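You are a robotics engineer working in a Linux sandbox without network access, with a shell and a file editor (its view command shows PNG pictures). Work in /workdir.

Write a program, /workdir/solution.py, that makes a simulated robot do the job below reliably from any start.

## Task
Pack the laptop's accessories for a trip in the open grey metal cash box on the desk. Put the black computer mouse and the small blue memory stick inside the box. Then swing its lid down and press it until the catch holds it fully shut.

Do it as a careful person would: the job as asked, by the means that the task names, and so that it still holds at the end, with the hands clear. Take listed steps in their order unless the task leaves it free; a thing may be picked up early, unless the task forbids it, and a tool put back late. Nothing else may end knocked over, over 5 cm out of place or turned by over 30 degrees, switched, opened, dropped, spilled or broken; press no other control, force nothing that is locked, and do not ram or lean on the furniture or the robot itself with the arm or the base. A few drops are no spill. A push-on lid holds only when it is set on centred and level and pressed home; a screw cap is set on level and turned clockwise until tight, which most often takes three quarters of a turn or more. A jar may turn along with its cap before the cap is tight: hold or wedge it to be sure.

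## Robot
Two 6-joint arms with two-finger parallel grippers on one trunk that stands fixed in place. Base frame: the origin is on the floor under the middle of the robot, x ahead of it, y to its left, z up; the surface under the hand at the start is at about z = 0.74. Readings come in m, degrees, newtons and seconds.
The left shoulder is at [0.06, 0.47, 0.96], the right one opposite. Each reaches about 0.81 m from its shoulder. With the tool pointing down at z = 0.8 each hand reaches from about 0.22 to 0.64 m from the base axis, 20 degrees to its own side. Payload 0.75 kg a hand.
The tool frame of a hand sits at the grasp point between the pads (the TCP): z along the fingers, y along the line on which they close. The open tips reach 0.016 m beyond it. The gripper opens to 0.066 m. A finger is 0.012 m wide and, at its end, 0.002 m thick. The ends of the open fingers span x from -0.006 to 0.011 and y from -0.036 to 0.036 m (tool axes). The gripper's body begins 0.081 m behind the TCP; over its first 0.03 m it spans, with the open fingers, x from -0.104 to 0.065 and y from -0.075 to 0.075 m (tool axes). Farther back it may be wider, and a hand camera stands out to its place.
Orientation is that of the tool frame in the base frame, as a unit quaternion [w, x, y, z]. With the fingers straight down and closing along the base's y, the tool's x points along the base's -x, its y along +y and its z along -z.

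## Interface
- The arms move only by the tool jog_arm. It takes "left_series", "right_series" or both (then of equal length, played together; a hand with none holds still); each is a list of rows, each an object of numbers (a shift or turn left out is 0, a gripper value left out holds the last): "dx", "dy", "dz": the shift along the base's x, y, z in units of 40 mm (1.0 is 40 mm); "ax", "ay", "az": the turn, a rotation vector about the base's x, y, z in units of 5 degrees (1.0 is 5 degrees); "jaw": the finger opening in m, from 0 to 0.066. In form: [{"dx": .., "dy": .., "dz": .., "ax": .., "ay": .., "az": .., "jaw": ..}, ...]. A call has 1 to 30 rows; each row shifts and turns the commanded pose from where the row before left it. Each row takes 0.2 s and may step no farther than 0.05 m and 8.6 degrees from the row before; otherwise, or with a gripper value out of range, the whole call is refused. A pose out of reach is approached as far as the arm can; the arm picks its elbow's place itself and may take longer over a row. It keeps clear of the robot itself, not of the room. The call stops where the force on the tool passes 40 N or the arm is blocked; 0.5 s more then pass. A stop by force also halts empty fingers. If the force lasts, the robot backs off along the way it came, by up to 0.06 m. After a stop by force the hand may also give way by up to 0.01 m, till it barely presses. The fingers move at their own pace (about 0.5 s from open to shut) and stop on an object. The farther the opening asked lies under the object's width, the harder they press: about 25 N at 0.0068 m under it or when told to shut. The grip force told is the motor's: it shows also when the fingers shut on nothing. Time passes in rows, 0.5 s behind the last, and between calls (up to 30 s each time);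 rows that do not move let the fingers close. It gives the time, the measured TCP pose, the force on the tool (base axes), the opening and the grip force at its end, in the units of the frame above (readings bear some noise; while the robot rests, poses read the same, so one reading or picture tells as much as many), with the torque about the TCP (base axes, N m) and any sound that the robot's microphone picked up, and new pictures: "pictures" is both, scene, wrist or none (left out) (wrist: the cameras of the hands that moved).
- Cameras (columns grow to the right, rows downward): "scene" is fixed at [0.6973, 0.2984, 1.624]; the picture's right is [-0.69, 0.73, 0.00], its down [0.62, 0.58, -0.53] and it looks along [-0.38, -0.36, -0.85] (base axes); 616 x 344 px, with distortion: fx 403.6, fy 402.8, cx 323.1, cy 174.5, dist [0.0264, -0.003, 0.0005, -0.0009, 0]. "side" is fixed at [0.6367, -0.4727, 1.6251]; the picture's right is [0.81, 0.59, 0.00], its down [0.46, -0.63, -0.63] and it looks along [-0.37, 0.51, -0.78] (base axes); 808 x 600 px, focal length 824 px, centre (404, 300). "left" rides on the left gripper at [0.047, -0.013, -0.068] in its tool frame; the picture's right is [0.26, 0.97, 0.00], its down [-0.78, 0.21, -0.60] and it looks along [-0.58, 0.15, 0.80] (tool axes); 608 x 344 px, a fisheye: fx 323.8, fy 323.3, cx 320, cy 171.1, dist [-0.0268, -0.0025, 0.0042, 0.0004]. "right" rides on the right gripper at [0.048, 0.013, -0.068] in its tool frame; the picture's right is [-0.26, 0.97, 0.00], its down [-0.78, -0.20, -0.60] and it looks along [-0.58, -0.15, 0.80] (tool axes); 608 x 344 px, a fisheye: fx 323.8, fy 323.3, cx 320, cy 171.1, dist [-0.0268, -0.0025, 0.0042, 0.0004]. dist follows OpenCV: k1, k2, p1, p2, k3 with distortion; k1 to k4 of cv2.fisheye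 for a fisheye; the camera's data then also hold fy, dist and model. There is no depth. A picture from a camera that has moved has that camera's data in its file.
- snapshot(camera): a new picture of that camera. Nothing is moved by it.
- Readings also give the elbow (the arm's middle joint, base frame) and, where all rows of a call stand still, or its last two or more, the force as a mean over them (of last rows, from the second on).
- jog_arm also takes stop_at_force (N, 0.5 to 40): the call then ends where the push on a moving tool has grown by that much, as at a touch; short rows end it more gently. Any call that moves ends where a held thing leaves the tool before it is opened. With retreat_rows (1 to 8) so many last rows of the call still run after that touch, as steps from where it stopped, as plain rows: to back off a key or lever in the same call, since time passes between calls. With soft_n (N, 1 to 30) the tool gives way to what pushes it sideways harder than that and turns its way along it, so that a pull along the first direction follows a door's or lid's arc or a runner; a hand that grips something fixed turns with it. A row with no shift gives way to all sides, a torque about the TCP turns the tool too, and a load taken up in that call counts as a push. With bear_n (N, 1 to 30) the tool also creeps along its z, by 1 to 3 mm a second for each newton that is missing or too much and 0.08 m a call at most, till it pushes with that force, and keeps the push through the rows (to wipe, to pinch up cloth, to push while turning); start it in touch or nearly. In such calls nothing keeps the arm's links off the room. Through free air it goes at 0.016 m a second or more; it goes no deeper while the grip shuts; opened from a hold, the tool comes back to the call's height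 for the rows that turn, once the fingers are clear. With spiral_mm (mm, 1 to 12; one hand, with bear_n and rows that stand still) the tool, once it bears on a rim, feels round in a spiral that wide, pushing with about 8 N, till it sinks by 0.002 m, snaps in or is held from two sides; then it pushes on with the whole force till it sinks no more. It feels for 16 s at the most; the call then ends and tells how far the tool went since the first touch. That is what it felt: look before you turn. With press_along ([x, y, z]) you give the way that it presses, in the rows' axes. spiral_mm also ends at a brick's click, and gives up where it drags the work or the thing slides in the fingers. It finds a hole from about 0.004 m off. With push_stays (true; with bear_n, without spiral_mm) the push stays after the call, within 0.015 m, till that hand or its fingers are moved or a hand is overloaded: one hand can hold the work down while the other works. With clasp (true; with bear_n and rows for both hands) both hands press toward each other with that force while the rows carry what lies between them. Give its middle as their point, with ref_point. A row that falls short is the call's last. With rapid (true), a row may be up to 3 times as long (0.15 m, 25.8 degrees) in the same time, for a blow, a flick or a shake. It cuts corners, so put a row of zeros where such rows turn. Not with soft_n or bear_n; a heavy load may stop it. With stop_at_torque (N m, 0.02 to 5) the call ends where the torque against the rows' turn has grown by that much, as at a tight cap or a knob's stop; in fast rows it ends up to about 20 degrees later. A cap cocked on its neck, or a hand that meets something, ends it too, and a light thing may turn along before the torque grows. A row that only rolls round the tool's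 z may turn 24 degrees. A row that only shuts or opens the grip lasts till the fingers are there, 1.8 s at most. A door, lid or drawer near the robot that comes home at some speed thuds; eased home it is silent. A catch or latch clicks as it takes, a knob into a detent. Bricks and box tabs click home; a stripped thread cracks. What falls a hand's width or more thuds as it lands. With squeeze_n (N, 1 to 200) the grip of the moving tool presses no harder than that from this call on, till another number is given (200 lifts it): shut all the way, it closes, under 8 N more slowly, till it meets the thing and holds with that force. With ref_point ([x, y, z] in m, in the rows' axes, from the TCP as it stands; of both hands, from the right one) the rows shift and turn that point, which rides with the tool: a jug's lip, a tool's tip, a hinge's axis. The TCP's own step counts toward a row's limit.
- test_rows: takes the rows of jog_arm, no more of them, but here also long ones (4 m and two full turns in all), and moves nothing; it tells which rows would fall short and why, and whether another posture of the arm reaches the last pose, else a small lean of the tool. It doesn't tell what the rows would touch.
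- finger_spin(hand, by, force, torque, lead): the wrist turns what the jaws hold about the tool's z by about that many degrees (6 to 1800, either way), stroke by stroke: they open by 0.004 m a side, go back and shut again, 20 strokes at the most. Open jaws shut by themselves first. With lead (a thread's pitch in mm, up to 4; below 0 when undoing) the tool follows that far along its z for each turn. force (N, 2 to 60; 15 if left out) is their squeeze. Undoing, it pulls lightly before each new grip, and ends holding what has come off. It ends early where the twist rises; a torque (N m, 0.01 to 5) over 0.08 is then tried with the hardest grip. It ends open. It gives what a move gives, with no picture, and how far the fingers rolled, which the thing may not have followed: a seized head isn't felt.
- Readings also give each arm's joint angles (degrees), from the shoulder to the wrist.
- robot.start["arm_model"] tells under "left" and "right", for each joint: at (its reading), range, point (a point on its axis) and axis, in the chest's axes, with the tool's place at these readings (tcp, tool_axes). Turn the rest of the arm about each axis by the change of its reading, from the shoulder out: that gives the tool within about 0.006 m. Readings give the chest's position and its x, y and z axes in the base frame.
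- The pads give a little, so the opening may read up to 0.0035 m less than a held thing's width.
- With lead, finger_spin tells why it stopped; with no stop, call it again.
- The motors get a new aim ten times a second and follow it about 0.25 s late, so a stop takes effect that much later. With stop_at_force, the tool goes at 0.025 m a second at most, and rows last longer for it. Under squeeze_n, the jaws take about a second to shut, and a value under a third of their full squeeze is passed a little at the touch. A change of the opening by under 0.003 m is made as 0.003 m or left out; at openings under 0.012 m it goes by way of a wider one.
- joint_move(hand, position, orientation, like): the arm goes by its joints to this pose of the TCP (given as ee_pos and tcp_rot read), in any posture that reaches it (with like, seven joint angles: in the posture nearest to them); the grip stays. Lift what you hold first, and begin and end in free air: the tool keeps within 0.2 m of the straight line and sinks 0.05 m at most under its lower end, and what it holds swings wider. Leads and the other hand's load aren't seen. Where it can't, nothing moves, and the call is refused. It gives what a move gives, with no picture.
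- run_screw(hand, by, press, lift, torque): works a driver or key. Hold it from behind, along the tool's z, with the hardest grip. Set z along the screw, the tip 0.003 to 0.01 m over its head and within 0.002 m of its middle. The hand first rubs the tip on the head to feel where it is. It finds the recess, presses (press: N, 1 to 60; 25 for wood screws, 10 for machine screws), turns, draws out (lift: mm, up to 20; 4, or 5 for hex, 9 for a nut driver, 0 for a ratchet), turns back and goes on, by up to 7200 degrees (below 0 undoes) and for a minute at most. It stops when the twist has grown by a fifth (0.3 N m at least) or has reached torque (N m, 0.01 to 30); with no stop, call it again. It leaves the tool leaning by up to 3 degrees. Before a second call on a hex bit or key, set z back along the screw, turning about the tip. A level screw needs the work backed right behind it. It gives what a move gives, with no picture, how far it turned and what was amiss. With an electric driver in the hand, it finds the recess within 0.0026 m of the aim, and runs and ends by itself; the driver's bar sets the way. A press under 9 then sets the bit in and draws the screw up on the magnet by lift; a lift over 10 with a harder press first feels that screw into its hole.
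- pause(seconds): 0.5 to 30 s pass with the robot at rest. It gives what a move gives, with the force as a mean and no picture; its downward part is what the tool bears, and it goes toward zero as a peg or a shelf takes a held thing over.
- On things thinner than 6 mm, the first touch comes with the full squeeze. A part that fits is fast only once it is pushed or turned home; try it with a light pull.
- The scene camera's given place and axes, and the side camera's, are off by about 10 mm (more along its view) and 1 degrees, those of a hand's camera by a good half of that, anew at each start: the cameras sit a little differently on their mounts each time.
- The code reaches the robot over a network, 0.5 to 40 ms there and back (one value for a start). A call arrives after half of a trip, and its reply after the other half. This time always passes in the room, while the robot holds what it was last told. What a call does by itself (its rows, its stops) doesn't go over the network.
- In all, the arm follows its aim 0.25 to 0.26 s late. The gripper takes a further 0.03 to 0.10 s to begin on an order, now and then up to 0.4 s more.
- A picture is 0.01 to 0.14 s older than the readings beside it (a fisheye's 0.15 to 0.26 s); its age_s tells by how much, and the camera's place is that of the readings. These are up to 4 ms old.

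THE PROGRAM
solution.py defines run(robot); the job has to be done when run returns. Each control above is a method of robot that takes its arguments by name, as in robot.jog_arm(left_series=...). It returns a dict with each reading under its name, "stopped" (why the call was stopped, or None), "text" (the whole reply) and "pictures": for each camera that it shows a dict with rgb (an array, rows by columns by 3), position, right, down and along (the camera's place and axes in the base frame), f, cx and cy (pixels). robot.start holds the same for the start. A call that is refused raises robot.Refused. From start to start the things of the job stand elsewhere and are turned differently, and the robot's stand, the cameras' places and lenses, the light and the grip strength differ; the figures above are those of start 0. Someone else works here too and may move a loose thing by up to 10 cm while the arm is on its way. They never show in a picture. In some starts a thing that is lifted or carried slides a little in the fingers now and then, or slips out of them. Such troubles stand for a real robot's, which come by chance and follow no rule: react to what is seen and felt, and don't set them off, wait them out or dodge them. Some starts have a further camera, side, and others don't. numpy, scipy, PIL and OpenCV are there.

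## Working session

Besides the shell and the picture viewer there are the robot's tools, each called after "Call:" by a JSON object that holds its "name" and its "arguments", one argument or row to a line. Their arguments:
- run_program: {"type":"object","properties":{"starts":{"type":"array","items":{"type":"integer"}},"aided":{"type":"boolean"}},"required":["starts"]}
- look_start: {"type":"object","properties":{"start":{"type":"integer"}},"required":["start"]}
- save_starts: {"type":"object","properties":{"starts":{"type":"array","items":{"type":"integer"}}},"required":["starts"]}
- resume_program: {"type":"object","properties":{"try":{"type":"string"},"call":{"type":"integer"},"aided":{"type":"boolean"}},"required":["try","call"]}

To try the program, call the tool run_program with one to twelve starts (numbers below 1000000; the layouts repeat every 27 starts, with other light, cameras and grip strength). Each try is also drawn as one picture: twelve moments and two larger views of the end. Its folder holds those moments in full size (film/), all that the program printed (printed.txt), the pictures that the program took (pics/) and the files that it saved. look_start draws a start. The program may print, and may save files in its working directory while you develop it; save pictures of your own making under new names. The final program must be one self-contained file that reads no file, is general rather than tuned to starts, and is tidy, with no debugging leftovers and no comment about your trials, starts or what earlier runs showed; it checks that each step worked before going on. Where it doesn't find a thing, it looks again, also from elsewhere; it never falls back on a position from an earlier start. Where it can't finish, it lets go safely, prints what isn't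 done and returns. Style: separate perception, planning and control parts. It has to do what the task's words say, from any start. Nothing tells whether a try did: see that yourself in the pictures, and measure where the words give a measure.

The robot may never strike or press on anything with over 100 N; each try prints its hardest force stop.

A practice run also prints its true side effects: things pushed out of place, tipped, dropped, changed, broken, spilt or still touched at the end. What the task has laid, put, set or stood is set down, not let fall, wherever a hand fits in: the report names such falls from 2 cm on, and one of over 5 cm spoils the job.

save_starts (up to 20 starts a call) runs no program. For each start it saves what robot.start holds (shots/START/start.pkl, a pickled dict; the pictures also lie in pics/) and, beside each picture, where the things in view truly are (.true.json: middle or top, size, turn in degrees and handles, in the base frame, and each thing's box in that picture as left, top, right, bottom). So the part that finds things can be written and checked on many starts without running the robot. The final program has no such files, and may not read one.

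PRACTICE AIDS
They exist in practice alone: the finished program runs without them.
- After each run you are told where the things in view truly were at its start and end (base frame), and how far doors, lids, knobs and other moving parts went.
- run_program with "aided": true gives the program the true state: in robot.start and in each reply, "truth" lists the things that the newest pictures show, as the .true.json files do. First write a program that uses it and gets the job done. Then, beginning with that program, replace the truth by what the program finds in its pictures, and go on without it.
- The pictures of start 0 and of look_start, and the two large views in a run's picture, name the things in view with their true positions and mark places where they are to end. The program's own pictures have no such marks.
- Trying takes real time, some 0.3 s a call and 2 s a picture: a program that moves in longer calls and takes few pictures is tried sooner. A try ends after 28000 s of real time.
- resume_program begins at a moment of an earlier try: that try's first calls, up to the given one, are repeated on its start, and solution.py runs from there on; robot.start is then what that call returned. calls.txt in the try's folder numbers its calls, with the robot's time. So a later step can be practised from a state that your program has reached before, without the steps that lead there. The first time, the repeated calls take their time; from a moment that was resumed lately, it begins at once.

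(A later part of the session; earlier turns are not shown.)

```bash
cd /workdir && sed -n 58,100p dev/parts/15_models.py; cat dev/parts/22_shapes.py dev/parts/24_things.py dev/parts/30_desk.py
```

```text
    bottom, rim = np.array([bottom, rim]) + np.sign(rim - bottom) * inset * np.array([1, -1])
    return ([Blocks.spanning(point, (a, a), (low, high), (bottom, rim)) for a in (-half, half)]
            + [Blocks.spanning(point, (-half, half), (b, b), (bottom, rim)) for b in (low, high)]
            + [Blocks.spanning(point, (-half, half), (low, high), (bottom, bottom))])


class Shape:
    """A thing that is known by its edges: points on them, what hides them and what must not be touched.

    search gives the steps, in place and in degrees of yaw, at which it is looked for.
    """

    def __init__(self, name, edges, hiding, bulk, footprint, search, spacing=0.011):
        points, tangents = [], []
        for start, end in np.array(edges, float):
            count = int(np.linalg.norm(end - start) / spacing) + 1
            points.append(start + np.outer((np.arange(count) + 0.5) / count, end - start))
            tangents.append(np.tile(unit(end - start), (count, 1)))
        self.name, self.points, self.tangents = name, np.concatenate(points), np.concatenate(tangents)
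        self.hiding, self.bulk = Blocks.joined(hiding), Blocks.joined(bulk)
        self.footprint = grid([-1, 1], [-1, 1], [0]) * [*footprint, 0]
        self.step, self.yaws = search[0], np.arange(0, 360, search[1]) * DEG

    def visible_edges(self, spot, eye):
        """Points and tangents, in the thing's own frame, that can be seen from the eye."""
        free = ~self.hiding.hide(self.points, unplaced(eye, spot))
        return self.points[free], self.tangents[free]


def box_shape(angle):
    half, lid = BOX_HALF_LENGTH, box_lid(angle)
    edges = (rectangle(upright, half, BOX_FRONT, BOX_BACK, BOX_RIM)
             + rectangle(upright, half - 0.001, BOX_FRONT + 0.001, BOX_BACK - 0.001, 0.004)
             + rectangle(lid, half - 0.0018, 0.0024, LID_LENGTH, LID_THICK))
    if angle > 0:
        edges += rectangle(lid, half, 0.0024, LID_LENGTH, -0.001)
        edges += rectangle(upright, half - 0.0053, BOX_FRONT + 0.0053, BOX_BACK - 0.0053, 0.003)
    body = tray(upright, half, BOX_FRONT, BOX_BACK, -0.001, BOX_RIM, 0.0025)
    slab = Blocks.spanning(lid, (-half, half), (0, LID_LENGTH + 0.003), (0, LID_THICK))
    handle = Blocks.spanning(lid, (-0.05, 0.05), (0.08, 0.09), (LID_THICK, 0.038))
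    return Shape("cash box", edges, body + tray(lid, half, 0.0024, LID_LENGTH, LID_THICK, -0.002, 0.003),
                 body[:4] + [slab, handle], (half, BOX_BACK), (0.02, 10))



# =============================================================================
# Perception: things with sharp edges
# =============================================================================

Fit = namedtuple("Fit", "spot changes supports")


def match_edges(shape, view, camera, spot, reach):
    """Pairs the visible edge points with the picture's edges."""
    points, tangents = shape.visible_edges(spot, camera.position)
    pixels, normals = normals_in_picture(camera, placed(points, spot), tangents @ turn_about(2, spot[2]).T)
    shown = view.sees(pixels) & camera.shows(pixels, 3)
    found, weights = view.edge_along(pixels[shown], normals[shown], reach)
    return points[shown], found, normals[shown], weights


def fit_shape(shape, views, spot, spot_spread, changes, reaches, prior=None):
    """Fits the thing's spot and the views' camera errors together.

    A view's support is the share of its edge points that match, less where few are in view.
    """
    x = np.concatenate([spot, *changes])
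    prior = np.r_[spot if prior is None else prior, np.zeros(6 * len(views))]
    spread = np.concatenate([spot_spread] + [view.spread for view in views])

    def cameras(x):
        return [view.camera.nudged(change) for view, change in zip(views, x[3:].reshape(-1, 6))]

    def misses(x):
        return [np.sum((camera.project(placed(points, x[:3])) - found) * normals, -1)
                for camera, (points, found, normals, _) in zip(cameras(x), matches)]

    for reach in reaches:
        matches = [match_edges(shape, view, camera, x[:3], reach) for view, camera in zip(views, cameras(x))]
        weights = np.concatenate([match[3] for match in matches])
        x, _ = robust_fit(lambda x: np.concatenate(misses(x)) * weights * 3.5 / reach, x, prior, spread, 2)
    supports = [np.sum(np.minimum(2 * match[3], 1) * (np.abs(miss) < 1.2)) / (len(miss) + len(shape.points) / 10)
                for match, miss in zip(matches, misses(x))]
    return Fit(x[:3], list(x[3:].reshape(-1, 6)), np.array(supports))


def edge_scores(view, camera, points, tangents, spots, reach):
    """How many of the edge points have a fitting edge near them, for each of many spots."""
    pixels = camera.project(placed(points, spots))
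    along = camera.project(placed(points + 0.001 * tangents, spots)) - pixels
    return view.edge_near(pixels, np.stack([-along[..., 1], along[..., 0]], -1), reach).sum(-1)


def register(shape, view, spot, spot_spread, trials=2500, kept=5):
    """Fits one view to a thing whose spot is roughly known, from many starting guesses."""
    rng = np.random.default_rng(0)
    points, tangents = (part[::2] for part in shape.visible_edges(spot, view.camera.position))
    spots = spot + rng.normal(size=(trials, 3)) * spot_spread
    changes = rng.normal(size=(trials, 6)) * view.spread
    reach = 5 if view.camera.fisheye else 2
    score = edge_scores(view, view.camera.nudged(changes), points, tangents, spots, reach)
    fits = [fit_shape(shape, [view], spots[i], spot_spread, [changes[i]],
                      (2.5 * reach, 2 * reach, 1.5 * reach, max(reach, 3), 3, 2.5), prior=spot)
            for i in np.argsort(-score)[:kept]]
    return max(fits, key=lambda fit: fit.supports[0])


def likely_spots(shape, views, zone, count, taken=None):
    """The spots in the zone (x and y ranges) at which the views show most of the shape's edges."""
    xs, ys = (np.arange(low, high + shape.step / 2, shape.step) for low, high in zone)
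    middle = np.r_[np.mean(zone, 1), DESK_Z]
    every = len(shape.points) // 70 + 1
    total = np.zeros((len(shape.yaws), len(xs), len(ys)))
    for view in views:
        reach = max(0.45 * shape.step * view.pixels_per_metre(middle), 1)
        for layer, yaw in zip(total, shape.yaws):
            points, tangents = shape.visible_edges(np.r_[middle[:2], yaw], view.camera.position)
            scores = edge_scores(view, view.camera, points[::every], tangents[::every], grid(xs, ys, [yaw]), reach)
            scores = scores.reshape(layer.shape)
            leeway = ndimage.maximum_filter(scores, 2 * round(view.doubt(middle) / shape.step) + 1)
            layer += np.maximum(0.3 * scores + 0.7 * leeway, 0) ** 2
    if taken is not None:
        total *= taken.distance(grid(xs, ys, [DESK_Z + 0.01])).reshape(total.shape[1:]) > 0.025
    peaks = np.argwhere(total == ndimage.maximum_filter(total, (3, 5, 5), mode=("wrap", "nearest", "nearest")))
    peaks = peaks[np.argsort(-total[tuple(peaks.T)])[:count]]
    return [np.array([xs[i], ys[j], shape.yaws[k]]) for k, i, j in peaks]


def mean_spot(spots, weights, period=2 * np.pi):
    spots = np.array(spots)
    yaw = spots[np.argmax(weights), 2]
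    spots[:, 2] = yaw + wrap(spots[:, 2] - yaw, period)
    return np.average(spots, axis=0, weights=weights)


def find_box(shape, views, zone):
    """The spot of the box in views whose cameras may be far off, or None."""
    def trial(spot):
        fits = [register(shape, view, spot, np.array([0.012, 0.012, 4 * DEG]), kept=3) for view in views]
        merits = np.array([max(fit.supports[0] - 0.25, 1e-3) ** 2 for fit in fits])
        return merits.sum(), mean_spot([fit.spot for fit in fits], merits)

    trials = [trial(spot) for spot in likely_spots(shape, views, zone, 4)]
    trials.append(trial(max(trials, key=lambda pair: pair[0])[1] + [0, 0, np.pi]))
    merit, spot = max(trials, key=lambda pair: pair[0])
    return spot if merit > 0.06 else None


def fit_box(shape, views, spot):
    """The views that show the box well, and their common fit; None if there are none."""
    fits = [register(shape, view, spot, np.full(3, 1e-3)) for view in views]
    good = [i for i, fit in enumerate(fits) if fit.supports[0] > 0.3]
    if not good:
        return None
    views = [views[i] for i in good]
    return views, fit_shape(shape, views, spot, np.array([0.03, 0.03, 0.2]), [fits[i].changes[0] for i in good],
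                            (4, 3, 2.5))


def find_bystander(shape, views, zone, taken):
    """The spot of a laptop, mug or the like in views whose cameras are well known, or None."""
    best, most = None, 0.3
    for spot in likely_spots(shape, views, zone, 8, taken):
        fit = fit_shape(shape, views, spot, np.array([0.02, 0.02, 0.2]), [np.zeros(6)] * len(views), (14, 9, 5, 3))
        merit = np.sum(np.maximum(fit.supports - 0.25, 0) ** 2)
        if merit > most:
            best, most = fit.spot, merit
        if most > 0.7:
            break
    return best


# =============================================================================
# Perception: the mouse and the stick
# =============================================================================

Sighting = namedtuple("Sighting", "state support doubt")


def fit_thing(thing, view, blocks, state, doubt):
    """Fits the thing's outline, starting within about doubt of its place."""
    camera, shade = view.camera, thing.shade(view.rgb).astype(np.float32)
    scale = view.pixels_per_metre(np.r_[state[:2], DESK_Z])
    x, spread = np.array(state, float), np.array([0.02, 0.02, 0.5, 0.004])
    for reach in np.maximum(doubt * scale * np.array([1, 0.7, 0.4, 0.2, 0.1]), 2.5):
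        points, normals = thing.outline(camera, x)
        lying = thing.lying(points, x)
        pixels = camera.project(lying)
        shown = view.sees(pixels) & camera.shows(pixels, 4) & ~blocks.hide(lying, camera.position)
        found, clear = dark_rim(shade, pixels, normals, reach)

        def misses(x):
            return np.sum((camera.project(thing.lying(points, x)) - found) * normals, -1)[shown & clear]
        x, _ = robust_fit(lambda x: misses(x) * 3 / reach, x, state, spread)
    matching = np.sum(np.abs(misses(x)) < 0.7 + 0.0004 * scale)
    return Sighting(x, matching / max(shown.sum(), 0.75 * len(points)), view.doubt(lying[0]))


def dark_patches(thing, view, blocks, zone, count):
    """Spots in the zone where the picture, laid flat on the desk, has a dark patch of the thing's form."""
    cell = thing.half[1] / 5
    xs, ys = (np.arange(low, high, cell) for low, high in zone)
    pixels = view.camera.project(grid(xs, ys, [DESK_Z + thing.half[2]])).reshape(len(xs), len(ys), 2)
    shade = sample(thing.shade(view.rgb).astype(np.float32), pixels)
    around = cv2.morphologyEx(shade, cv2.MORPH_CLOSE, np.ones((21, 21)))
    darkness = np.clip(2.5 * (around - shade) / (around + 15) - 0.3, 0, 1) * view.sees(pixels)
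    radius = int(thing.half[0] / cell) + 5
    offsets = grid(*[np.arange(-radius, radius + 1) * cell] * 2, [0])
    yaws, scores = np.arange(0, 180, 15) * DEG, []
    for yaw in yaws:
        own = (offsets @ turn_about(2, yaw))[:, :2]
        inner, rim, outer = (np.linalg.norm(own / (thing.half[:2] + grown * cell), axis=1) < 1 for grown in (0, 2, 4.5))
        kernel = inner / inner.sum() - (outer & ~rim) / (outer & ~rim).sum()
        scores.append(cv2.filter2D(darkness.astype(np.float32), -1, kernel.reshape(2 * radius + 1, -1)))
    best = np.max(scores, 0)
    peaks = np.argwhere((best > 0.3) & (best == cv2.dilate(best, np.ones((15, 15)))))
    spots = [np.array([xs[i], ys[j], yaws[np.argmax([score[i, j] for score in scores])]])
             for i, j in peaks[np.argsort(-best[tuple(peaks.T)])]]
    return [spot for spot in spots
            if not blocks.hide(np.r_[spot[:2], DESK_Z + 2 * thing.half[2]], view.camera.position)][:count]


def find_thing(thing, views, blocks, zone, ruled_out=()):
    """The state of the thing on which the views agree best, or None."""
    sightings = [fit_thing(thing, view, blocks, np.r_[spot, 0], thing.half[1] / 2)
                 for view in views for spot in dark_patches(thing, view, blocks, zone, 3)]
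    sightings = [one for one in sightings if one.support > 0.55
                 and all(np.linalg.norm(one.state[:2] - place[:2]) > 0.025 for place in ruled_out)]
    groups = [[other for other in sightings
               if np.linalg.norm(other.state[:2] - one.state[:2]) < 0.01 + 1.5 * (one.doubt + other.doubt)]
              for one in sightings]
    merits = [sum(one.support - 0.5 for one in group) for group in groups]
    if not groups or max(merits) < 0.22:
        return None
    group = groups[np.argmax(merits)]
    return mean_spot([one.state for one in group], [one.support ** 4 / one.doubt ** 2 for one in group], np.pi)


# =============================================================================
# What is known about the desk
# =============================================================================

DESK_ZONE = ((0.17, 0.86), (-0.42, 0.55))  # x and y ranges in which things are looked for
DESK_TOP = Blocks.spanning(upright, (0.16, 0.9), (-0.8, 0.8), (DESK_Z - 0.1, DESK_Z), rounding=0)
PLATFORM = Blocks.spanning(upright, (-0.4, 0.18), (-0.65, 0.65), (0.7, 0.83))  # what the arms stand on
CLEAR_Z = DESK_Z + 0.26  # nothing on or beside a desk is taken to stand taller than this


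def unexplored(x_range, y_range, top=CLEAR_Z):
    return Blocks.spanning(upright, x_range, y_range, (DESK_Z, top))


def zone_around(spot, radius):
    return tuple((middle - radius, middle + radius) for middle in spot[:2])


class Desk:
    """Where the box, the things to pack and the bystanders are."""

    def __init__(self):
        self.box, self.box_shape = None, OPEN_BOX
        self.bystanders = {}
        self.things = {}
        self.stood_on = []  # places on which a thing has been seen to lie
        self.explored = False

    def standing(self):
        return [shape.bulk.at(spot) for shape, spot in self.bystanders.items()]

    def hiding(self):
        return Blocks.joined([self.box_shape.hiding.at(self.box)] + self.standing())

    def surroundings(self, without=None):
        """All that the arms keep clear of, but for the desk top and the box."""
        if not self.explored:
            return [PLATFORM, unexplored((0.16, 0.9), (-0.8, 0.8))]
        (low, high), farthest = DESK_ZONE[1], max([self.box[0] + 0.2] + [s[0] for s in self.bystanders.values()])
        return ([PLATFORM, unexplored((0.3, 0.9), (-0.9, low - 0.08)), unexplored((0.3, 0.9), (high, 0.9)),
                 unexplored((farthest + 0.075, 1.2), (-0.9, 0.9), top=1.6)] + self.standing()
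                + [thing.bulk.at(state[:3]) for thing, state in self.things.items() if thing is not without])

    def obstacles(self, without=None):
        box = [self.box_shape.bulk.at(self.box)] if self.explored else []
        return Blocks.joined(self.surroundings(without) + box)

    def depth_in_box(self, places):
        """How far places (x, y) lie within the box's walls; below zero outside."""
        own = unplaced(upright(places[..., 0], places[..., 1], DESK_Z), self.box)
        return np.minimum(BOX_HALF_LENGTH - np.abs(own[..., 0]), BOX_BACK - np.abs(own[..., 1]))

    def is_packed(self, thing):
        return thing in self.things and self.depth_in_box(self.things[thing]) > 0.7 * thing.half[1]

    def sure_places(self, margin):
        """Places outside the box that are surely on the desk: those between the things that stand on it."""
        corners = [placed(shape.footprint, spot)[:, :2]
                   for shape, spot in [(OPEN_BOX, self.box), *self.bystanders.items()]]
        hull = cv2.convexHull(np.vstack(corners + self.stood_on).astype(np.float32))
        places = grid(*(np.arange(low, high, 0.025) for low, high in DESK_ZONE))
        within = np.array([cv2.pointPolygonTest(hull, place.tolist(), True) > margin for place in places])
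        return places[within & (self.depth_in_box(places) < 0)]
```

```bash
cd /workdir && cat dev/parts/40_plan.py dev/parts/50_control.py
```

```text
# =============================================================================
# Planning
# =============================================================================

DOWN = np.diag([-1.0, 1.0, -1.0])  # fingers down, closing along y
HOPELESS = 100.0


class Room:
    """Rates postures of one arm by their distance from obstacles and from the arm's limits.

    The ends of the fingers may come up to the blocks given as touched.
    """
    FINGER_ENDS = 6

    def __init__(self, model, spheres, blocks, touched=None):
        self.model, self.spheres, self.touched = model, spheres, touched
        self.blocks = blocks if touched else Blocks.joined([blocks, DESK_TOP])

    def clearance(self, joints):
        centres, radii = arm_spheres(self.model, joints, self.spheres)
        clearance = np.min(self.blocks.distance(centres) - radii, -1)
        if self.touched:
            rest = self.touched.distance(centres[..., self.FINGER_ENDS:, :]) - radii[self.FINGER_ENDS:]
            clearance = np.minimum(clearance, np.min(rest, -1) + 0.008)
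        return clearance

    def cost(self, joints, wary=0.007):
        slack = self.model.slack(joints)
        cost = np.full(slack.shape, HOPELESS)
        within = slack > 1.0 * DEG
        if within.any():
            cost[within] = 2.5 * np.exp(-slack[within] / (4 * DEG)) + crowding(self.clearance(joints[within]), wary)
        return cost

    def worst_cost(self, poses):
        """For many alternatives, the highest cost among a list of poses."""
        cost = np.zeros(poses[0].p.shape[:-1])
        for pose in poses:
            alive = cost < 15
            cost[alive] = np.maximum(cost[alive], self.cost(self.model.joints(pose.pick(alive))))
        return np.where(cost < 15, cost, HOPELESS)


def crowding(clearance, wary=0.007):
    return 3 * np.exp(np.minimum(-clearance / wary, 4))


def parked(model):
    """Joint angles that keep an arm beside the desk and out of the cameras' way."""
    heading = turn_about(2, np.sign(model.shoulder[1]) * 50 * DEG)
    return model.joints(Pose(model.shoulder + heading @ [0.22, 0, 0.13], heading @ DOWN))


def plan_path(room, start, goal, loaded):
    """Joint angles along a smooth path that keeps clear; a load is carried low. None if there is none."""
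    rng = np.random.default_rng(0)
    t = np.linspace(0, 1, 30)[:, None]
    bends = np.hstack([4 * t * (1 - t) ** 3, 6 * t ** 2 * (1 - t) ** 2, 4 * t ** 3 * (1 - t)])
    straight = start + t * (goal - start)
    least = min(0.008, np.min(room.clearance(np.array([start, goal]))) - 0.003)

    def rate(paths):
        steps = np.linalg.norm(np.diff(paths, axis=1) * [0.5, 0.4, 0.3, 0.05, 0.1, 0.03], axis=-1)
        clearance, slack = room.clearance(paths), room.model.slack(paths)
        burden = 1 + 25 * np.exp(np.minimum(-clearance / 0.012, 2)) + 5 * np.exp(np.minimum(-slack / (3 * DEG), 2))
        if loaded:
            burden += 12 * (room.model.pose(paths).p[..., 2] - DESK_Z)
        faults = np.maximum(least - clearance, 0) * 300 + np.maximum(-slack[:, 1:-1], 0).max(1, keepdims=True) * 3
        return np.sum(steps * (burden[:, 1:] + burden[:, :-1]) / 2, 1) + faults.sum(1), faults.sum(1) == 0

    size = np.clip(np.abs(goal - start)[:3].max() * 2, 0.2, 1)
    mean, spread = np.zeros((3, 6)), np.tile([0.25, 0.35, 0.35, 0.15, 0.3, 0.3], (3, 1)) * size
    best = mean
    for _ in range(9):
        offsets = mean + spread * rng.normal(size=(110, 3, 6))
        offsets[0], offsets[1] = best, mean
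        costs, clear = rate(straight + bends @ offsets)
        order = np.argsort(costs)
        best, elite = offsets[order[0]], offsets[order[:14]]
        mean, spread = elite.mean(0), 0.35 * spread + 0.75 * elite.std(0)
    return straight + bends @ best if clear[order[0]] else None


def plan_look(room, eye, joints_now, target, distance, earlier=()):
    """Joint angles from which the hand camera sees the target, from another side than earlier; or None."""
    sights = unit(np.c_[grid(*[np.arange(-0.9, 0.91, 0.15)] * 2), -np.ones(13 * 13)])
    ray = eye.nominal.rays(eye.nominal.centre - [0, 70])
    swing = np.cross(DOWN @ ray, sights)
    aimed = turn(unit(swing) * np.arccos(sights @ DOWN @ ray)[:, None]) @ DOWN
    rolls = np.arange(0, 360, 20) * DEG
    R = (turn(sights[:, None] * rolls[:, None]) @ aimed[:, None]).reshape(-1, 3, 3)
    sights = np.repeat(sights, len(rolls), 0)
    eyes = target - distance * sights
    joints = room.model.joints(Pose(eyes - R @ eye.nominal.position, R))
    cost = (room.cost(joints, wary=0.015) + 2 * (1 + sights[:, 2]) + 2 * (1 + R[:, 2, 2])
            + 0.15 * np.abs(joints - joints_now).sum(1))
    if room.blocks.distance(target) > 0:
        cost += 3 * room.blocks.hide(np.broadcast_to(target, eyes.shape), eyes)
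    for position in earlier:
        cost += 2 * np.exp(-np.sum((eyes - position) ** 2, 1) / 0.1 ** 2)
    best = np.argmin(cost)
    return joints[best] if cost[best] < 8 else None


LEANS = grid(np.arange(-40, 41, 8), [-9, 0, 9]) * DEG  # about the closing line and about the thing's length
APPROACH, LIFT = 0.085, 0.075
Grasp = namedtuple("Grasp", "hand lean yaw")


def holding_pose(thing, lean, state):
    """The tool's pose on a thing that lies in this state; lean and state may hold many."""
    pitch, roll = LEANS[lean].T
    R = DOWN @ turn_about(1, pitch) @ turn_about(0, roll)
    tip_height = thing.grip_height + np.abs(np.sin(roll)) * thing.opening / 2 + np.abs(np.sin(pitch)) * 0.005
    tip = thing.half[2] * UP + R[..., 2] * ((tip_height - thing.half[2]) / R[..., 2, 2])[..., None]
    heading = turn_about(2, state[..., 2])
    origin = upright(state[..., 0], state[..., 1], DESK_Z + state[..., 3])
    return Pose(origin + (heading @ (tip - R @ TIP)[..., None])[..., 0], heading @ R)


def upward(pose):
    """The way up that keeps a thing midway between the fingers."""
    return unit(UP - pose.R[..., 1] * pose.R[..., 2:, 1])


def loaded_spheres(thing, lean):
    """The spheres of a hand with the thing in it."""
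    hold = holding_pose(thing, lean, np.zeros(4))
    centres = (thing.spheres[:, :3] + DESK_Z * UP - hold.p) @ hold.R
    return np.r_[hand_spheres(2 * thing.half[1]), np.c_[centres, thing.spheres[:, 3]]]


class MovePlanner:
    """Chooses how to take a thing and where to put it: into the box, or where a hand can take it on from."""
    RELAY = 1.2

    def __init__(self, models, desk, thing, shunned):
        self.desk, self.thing, self.obstacles = desk, thing, desk.obstacles(without=thing)
        self.rooms = {hand: Room(model, hand_spheres(thing.opening), self.obstacles, DESK_TOP)
                      for hand, model in models.items()}
        self.lean_cost = 0.5 * np.sum((LEANS / [30 * DEG, 9 * DEG]) ** 2, 1)
        inside, inside_cost = self._box_states(shunned)
        packing = {hand: self._stations(hand, inside, False) + inside_cost[:, None] for hand in HANDS}
        outside, outside_cost = self._desk_states(shunned)
        setting = {hand: self._stations(hand, outside, True) for hand in HANDS}
        taking_on = np.min([(setting[hand] + self.lean_cost + packing[hand].min(0)).min(1) for hand in HANDS], 0)
        either_end = np.repeat(taking_on.reshape(-1, 2).min(1), 2) + outside_cost + self.RELAY
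        self.states = np.r_[inside, outside]
        self.onward = {hand: np.r_[packing[hand], setting[hand] + either_end[:, None]] for hand in HANDS}

    def _states(self, places, yaws, level, shunned):
        """States with room for the thing, each next to its twin that is turned end for end, and their costs."""
        states = np.c_[np.repeat(places, len(yaws), 0), np.tile(yaws, len(places))]
        centres = placed(self.thing.spheres[:, :3], states)
        cost = crowding(self.obstacles.distance(centres).min(1) - self.thing.half[1])
        for place in shunned:
            cost += 2 * np.exp(-np.sum((states[:, :2] - place[:2]) ** 2, 1) / 0.03 ** 2)
        states = np.c_[states, np.full(len(states), level)][cost < 3]
        return (states[:, None] + [[0, 0, 0, 0], [0, 0, np.pi, 0]]).reshape(-1, 4), np.repeat(cost[cost < 3], 2)

    def _box_states(self, shunned):
        places = placed(grid(np.linspace(-0.09, 0.09, 13), np.linspace(-0.05, 0.046, 9), [0]), self.desk.box)[:, :2]
        states, cost = self._states(places, self.desk.box[2] + np.arange(0, 180, 15) * DEG, BOX_FLOOR, shunned)
        if self.thing is MOUSE:  # keeps one end of the box free for the stick
            along = unplaced(upright(states[:, 0], states[:, 1], DESK_Z), self.desk.box)[:, 0]
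            cost += 15 * np.maximum(0.04 - np.abs(along), 0)
        return states, cost

    def _desk_states(self, shunned):
        places = self.desk.sure_places(self.thing.half[0] + 0.01)
        return self._states(places, np.arange(0, 180, 30) * DEG, 0.0, shunned)

    def _stations(self, hand, states, with_approach):
        """The cost of having the hand on the thing in each state, by each lean."""
        pose = holding_pose(self.thing, np.arange(len(LEANS)), states[:, None])
        poses = [pose] + [pose.shifted(share * LIFT * upward(pose)) for share in (0.25, 0.6, 1)]
        if with_approach:
            poses += [pose.shifted(-share * APPROACH * pose.R[..., 2]) for share in (0.5, 1)]
        return self.rooms[hand].worst_cost(poses)

    def grasps(self, state, failed):
        """The ways to take the thing, best first."""
        states = state + np.array([[0, 0, 0, 0], [0, 0, np.pi, 0]])
        rated = []
        for hand in HANDS:
            costs = self._stations(hand, states, True) + self.lean_cost + self.onward[hand].min(0)
            for (end, lean), cost in np.ndenumerate(costs):
                grasp = Grasp(hand, lean, states[end, 2])
                alike = [old.hand == hand and abs(wrap(old.yaw - grasp.yaw)) < 0.5
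                         and np.abs(LEANS[old.lean] - LEANS[lean]).max() < 10 * DEG for old in failed]
                rated.append((cost + 0.5 * sum(alike), grasp))
        return [grasp for cost, grasp in sorted(rated) if cost < HOPELESS / 2]

    def destination(self, grasp):
        """The best state in which to set the thing down out of this grasp, or None."""
        costs = self.onward[grasp.hand][:, grasp.lean]
        return self.states[np.argmin(costs)] if costs.min() < HOPELESS / 2 else None


def pushing_orientations():
    """Orientations of a hand that pushes with its fingertips, and a cost that grows with their lean."""
    leans = np.r_[[[0, 0]], grid([12, 24, 36, 48], np.arange(0, 360, 30))] * DEG
    tilts = turn(leans[:, :1] * upright(np.cos(leans[:, 1]), np.sin(leans[:, 1]), 0))
    spins = turn_about(2, np.arange(0, 360, 30) * DEG) @ DOWN
    return (tilts[:, None] @ spins).reshape(-1, 3, 3), np.repeat(0.5 * (leans[:, 0] / (30 * DEG)) ** 2, len(spins))


def best_stroke(models, desk, waypoints, place_cost):
    """The hand and the poses that best take shut fingertips through the waypoints; None if none can.

    A waypoint is the tips' places (one for each alternative) and the lid's angle then.
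    """
    R, lean_cost = pushing_orientations()
    surroundings, best, least = Blocks.joined(desk.surroundings()), None, HOPELESS / 2
    poses = [Pose(placed(tips, desk.box)[:, None] - R @ TIP, np.broadcast_to(R, (len(tips),) + R.shape))
             for tips, _ in waypoints]
    for hand, model in models.items():
        rooms = [Room(model, hand_spheres(0), surroundings, box_shape(angle).bulk.at(desk.box))
                 for _, angle in waypoints]
        cost = np.max([room.worst_cost([pose]) for room, pose in zip(rooms, poses)], 0) + lean_cost + place_cost[:, None]
        if cost.min() < least:
            index, least = np.unravel_index(np.argmin(cost), cost.shape), cost.min()
            best = hand, [pose.pick(index) for pose in poses]
    return best


def plan_swing(models, desk):
    """A stroke that comes down behind the open lid and pushes it over until it sinks by its own weight."""
    along, out = np.linspace(-0.09, 0.09, 7), 0.135
    behind = box_lid(LID_OPEN)(along, out, LID_THICK + 0.055)
    arc = [(box_lid(angle)(along, out, LID_THICK + 0.014), angle) for angle in np.linspace(LID_OPEN, 45 * DEG, 5)]
    return best_stroke(models, desk, [(behind + 0.03 * UP, LID_OPEN), (behind, LID_OPEN)] + arc, 30 * along ** 2)


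def plan_press(models, desk):
    """A stroke down onto the lowered lid, near its catch and beside its handle."""
    along, out = grid(np.linspace(-0.09, 0.09, 7), [0.115, 0.13, 0.145]).T
    top = box_lid(0.0)(along, out, LID_THICK)
    return best_stroke(models, desk, [(top + 0.05 * UP, 0.0), (top, 0.0), (top - 0.025 * UP, 0.0)],
                       60 * along ** 2 + 12 * (0.145 - out))


# =============================================================================
# Control
# =============================================================================

class Trouble(Exception):
    """A step did not work out."""


Shot = namedtuple("Shot", "source rgb readings openings")


class Arm:
    """One arm: what it was told, what it reads, and its moves."""
    STEP, SWING = 0.028, 6 * DEG

    def __init__(self, robot, name):
        self.robot, self.name = robot, name
        self.model = ArmModel(robot.start["arm_model"][name], np.array(robot.start["chest position"]))
        self.read(robot.start)
        self.command = self.reading
        self.eye = HandEye(robot.start["pictures"][name], self.reading)
        self.clicks = 0

    def read(self, reply):
        w, x, y, z = reply[self.name + "_tcp_rot"]
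        self.reading = Pose(np.array(reply[self.name + "_ee_pos"]), Rotation.from_quat([x, y, z, w]).as_matrix())
        self.opening = reply[self.name + "_gripper_width"]
        self.force = reply[self.name + "_ft_force"]  # DBG

    @property
    def pose(self):
        return self.model.as_true(self.reading)

    @property
    def joints(self):
        return self.model.joints(self.pose)

    def _send(self, rows):
        for first in range(0, len(rows), 30):
            reply = self.robot.jog_arm(**{self.name + "_series": rows[first:first + 30]})
            self.read(reply)
            self.clicks += "click" in str(reply.get("heard"))
            if reply["stopped"]:
                self.command = self.reading
                raise Trouble(f"the {self.name} arm was stopped: {reply['stopped']}")

    def _run(self, commands, rest=0):
        """Sends commanded poses, one to a row, and then rows of rest."""
        rows = []
        for command in commands:
            step = np.r_[(command.p - self.command.p) / 0.04, turn_vector(command.R @ self.command.R.T) / (5 * DEG)]
            rows.append(dict(zip(("dx", "dy", "dz", "ax", "ay", "az"), step.tolist())))
            self.command = command
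        self._send(rows + [{"dx": 0.0}] * rest)

    def follow(self, path, pace=1.0):
        """Runs along a path of joint angles, easing in and out."""
        fine = ndimage.zoom(path, (8, 1), order=1, mode="nearest")
        poses = self.model.as_read(self.model.pose(fine))
        fading = np.linspace(1, 0, len(fine))[:, None]
        poses = Pose(poses.p + fading * (self.command.p - poses.p[0]),
                     turn(fading * turn_vector(self.command.R @ poses.R[0].T)) @ poses.R)
        swings = np.linalg.norm(turn_vector(poses.R[1:] @ np.swapaxes(poses.R[:-1], 1, 2)), axis=1)
        shifts = np.linalg.norm(np.diff(poses.p, axis=0), axis=1)
        progress = np.r_[0, np.cumsum(np.maximum(shifts / self.STEP, swings / self.SWING))] / pace
        count = int(progress[-1]) + 4
        speeds = np.minimum(np.minimum(np.arange(1, count + 1), np.arange(count, 0, -1)), 3)
        marks = np.searchsorted(progress, np.cumsum(speeds) / speeds.sum() * progress[-1] - 1e-9)
        self._run([poses.pick(min(mark, len(fine) - 1)) for mark in marks], rest=1)

    def shift(self, shift, swing=(0, 0, 0), step=0.012):
        """Shifts and turns the command along a straight line."""
        count = int(max(np.linalg.norm(shift) / step, np.linalg.norm(swing) / (4 * DEG))) + 1
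        p, R = self.command
        self._run([Pose(p + share * shift, turn(share * np.array(swing)) @ R)
                   for share in np.arange(1, count + 1) / count])

    def grip(self, opening):
        self._send([{"jaw": float(opening)}, {"dx": 0.0}])

    def rest(self, seconds):
        self._run([], rest=round(seconds / 0.2))

    def holds(self, thing):
        return 0.75 * 2 * thing.half[1] < self.opening < 2 * thing.half[1] + 0.0035

    def error(self, goal):
        return goal.p - self.pose.p, turn_vector(goal.R @ self.pose.R.T)

    def settle(self, goal, tolerance=0.002):
        """Makes up for the joints' friction until the hand reads as being at the goal."""
        for _ in range(5):
            shift, swing = self.error(goal)
            if np.linalg.norm(shift) < tolerance and np.linalg.norm(swing) < 1.5 * DEG:
                break
            self.shift(0.9 * shift, 0.7 * swing)

    def trail(self, way):
        """How far the hand stays behind its command; it grows with the push on what the hand meets."""
        return (self.command.p - self.reading.p) @ way

    def feel_for(self, goal, way, beyond=0.012):
        """Goes along the way, holding the line through the goal, until the hand is held up.

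        Returns how far before the goal that was, and the trail that the hand has when it moves freely.
        """
        free = None
        for _ in range(40):
            shift, swing = self.error(goal)
            left = shift @ way
            if left < -beyond:
                break
            step, before = np.clip(left - 0.007, 0.003, 0.009), self.reading.p
            self.shift(step * way + 0.7 * (shift - left * way), 0.5 * swing)
            moved = (self.reading.p - before) @ way
            if moved > 0.75 * step:
                free = self.trail(way)
            DBG("   feel left %.1f step %.1f moved %.1f trail %.1f side %s F %s" % (left * 1e3, step * 1e3, moved * 1e3, self.trail(way) * 1e3, ((self.error(goal)[0] - (self.error(goal)[0] @ way) * way) * 1e3).round(1), self.force))
            if self.trail(way) > (0.016 if free is None else free + 0.006):
                break
        return self.error(goal)[0] @ way, 0.004 if free is None else free

    def back_off(self, way, distance):
        """Takes the push off, then goes back against the way by about the distance."""
        start = self.reading.p
        self.shift(-max(self.trail(way), 0) * way)
        for _ in range(6):
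            left = distance - (start - self.reading.p) @ way
            DBG("   back left %.1f trail %.1f F %s" % (left * 1e3, self.trail(way) * 1e3, self.force))
            if left < 0.001:
                break
            self.shift(-max(left, 0.002) * way)


class Rig:
    """Both arms and all cameras."""

    def __init__(self, robot):
        self.robot = robot
        self.arms = {name: Arm(robot, name) for name in HANDS}
        self.fixed = {name: Camera(data) for name, data in robot.start["pictures"].items() if name not in HANDS}
        self.spreads = {name: (0.8 * DEG, 0.010) for name in self.fixed} | dict.fromkeys(HANDS, (2.8 * DEG, 0.005))

    def other(self, arm):
        return self.arms[HANDS[1 - HANDS.index(arm.name)]]

    def shot(self, source, pictures=None):
        pictures = pictures or self.robot.snapshot(camera=source)["pictures"]
        return Shot(source, pictures[source]["rgb"], {name: arm.reading for name, arm in self.arms.items()},
                    {name: arm.opening for name, arm in self.arms.items()})

    def fixed_shots(self):
        return [self.shot(name) for name in self.fixed]

    def view(self, shot, known=None):
        """The shot with what is known by now about its camera; the robot and known blocks are masked out."""
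        if shot.source in HANDS:
            arm = self.arms[shot.source]
            camera = arm.eye.camera(arm.model.as_true(shot.readings[arm.name]))
            hidden = arm.eye.finger_mask(shot.openings[arm.name])
        else:
            camera, hidden = self.fixed[shot.source], np.zeros(shot.rgb.shape[:2], np.uint8)
        for name, arm in self.arms.items():
            if name != shot.source:
                joints = arm.model.joints(arm.model.as_true(shot.readings[name]))
                centres, radii = arm_spheres(arm.model, joints, hand_spheres(shot.openings[name]))
                upper_arm = np.linspace(centres[-1], arm.model.shoulder, 8)
                mask_spheres(hidden, camera, np.r_[centres, upper_arm], np.r_[radii, [0.05] * 8] + 0.012)
        if known:
            mask_blocks(hidden, camera, known)
        return View(shot.source, shot.rgb, camera, self.spreads[shot.source], hidden)

    def correct(self, views, fit):
        """Takes the camera errors of a fit over: as the hands' tilts and as the fixed cameras' places."""
        for source in {view.source for view in views}:
            own = [i for i, view in enumerate(views) if view.source == source]
            if source in HANDS:
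                model = self.arms[source].model
                tilts = [fit.changes[i][:3] @ model.heading(views[i].camera.pivot) for i in own]
                model.tilt = model.tilt + np.average(tilts, axis=0, weights=fit.supports[own] ** 4)
                self.spreads[source] = (1.0 * DEG, 0.004)
            else:
                self.fixed[source] = views[own[-1]].camera.nudged(fit.changes[own[-1]])
                self.spreads[source] = (0.15 * DEG, 0.002)
```

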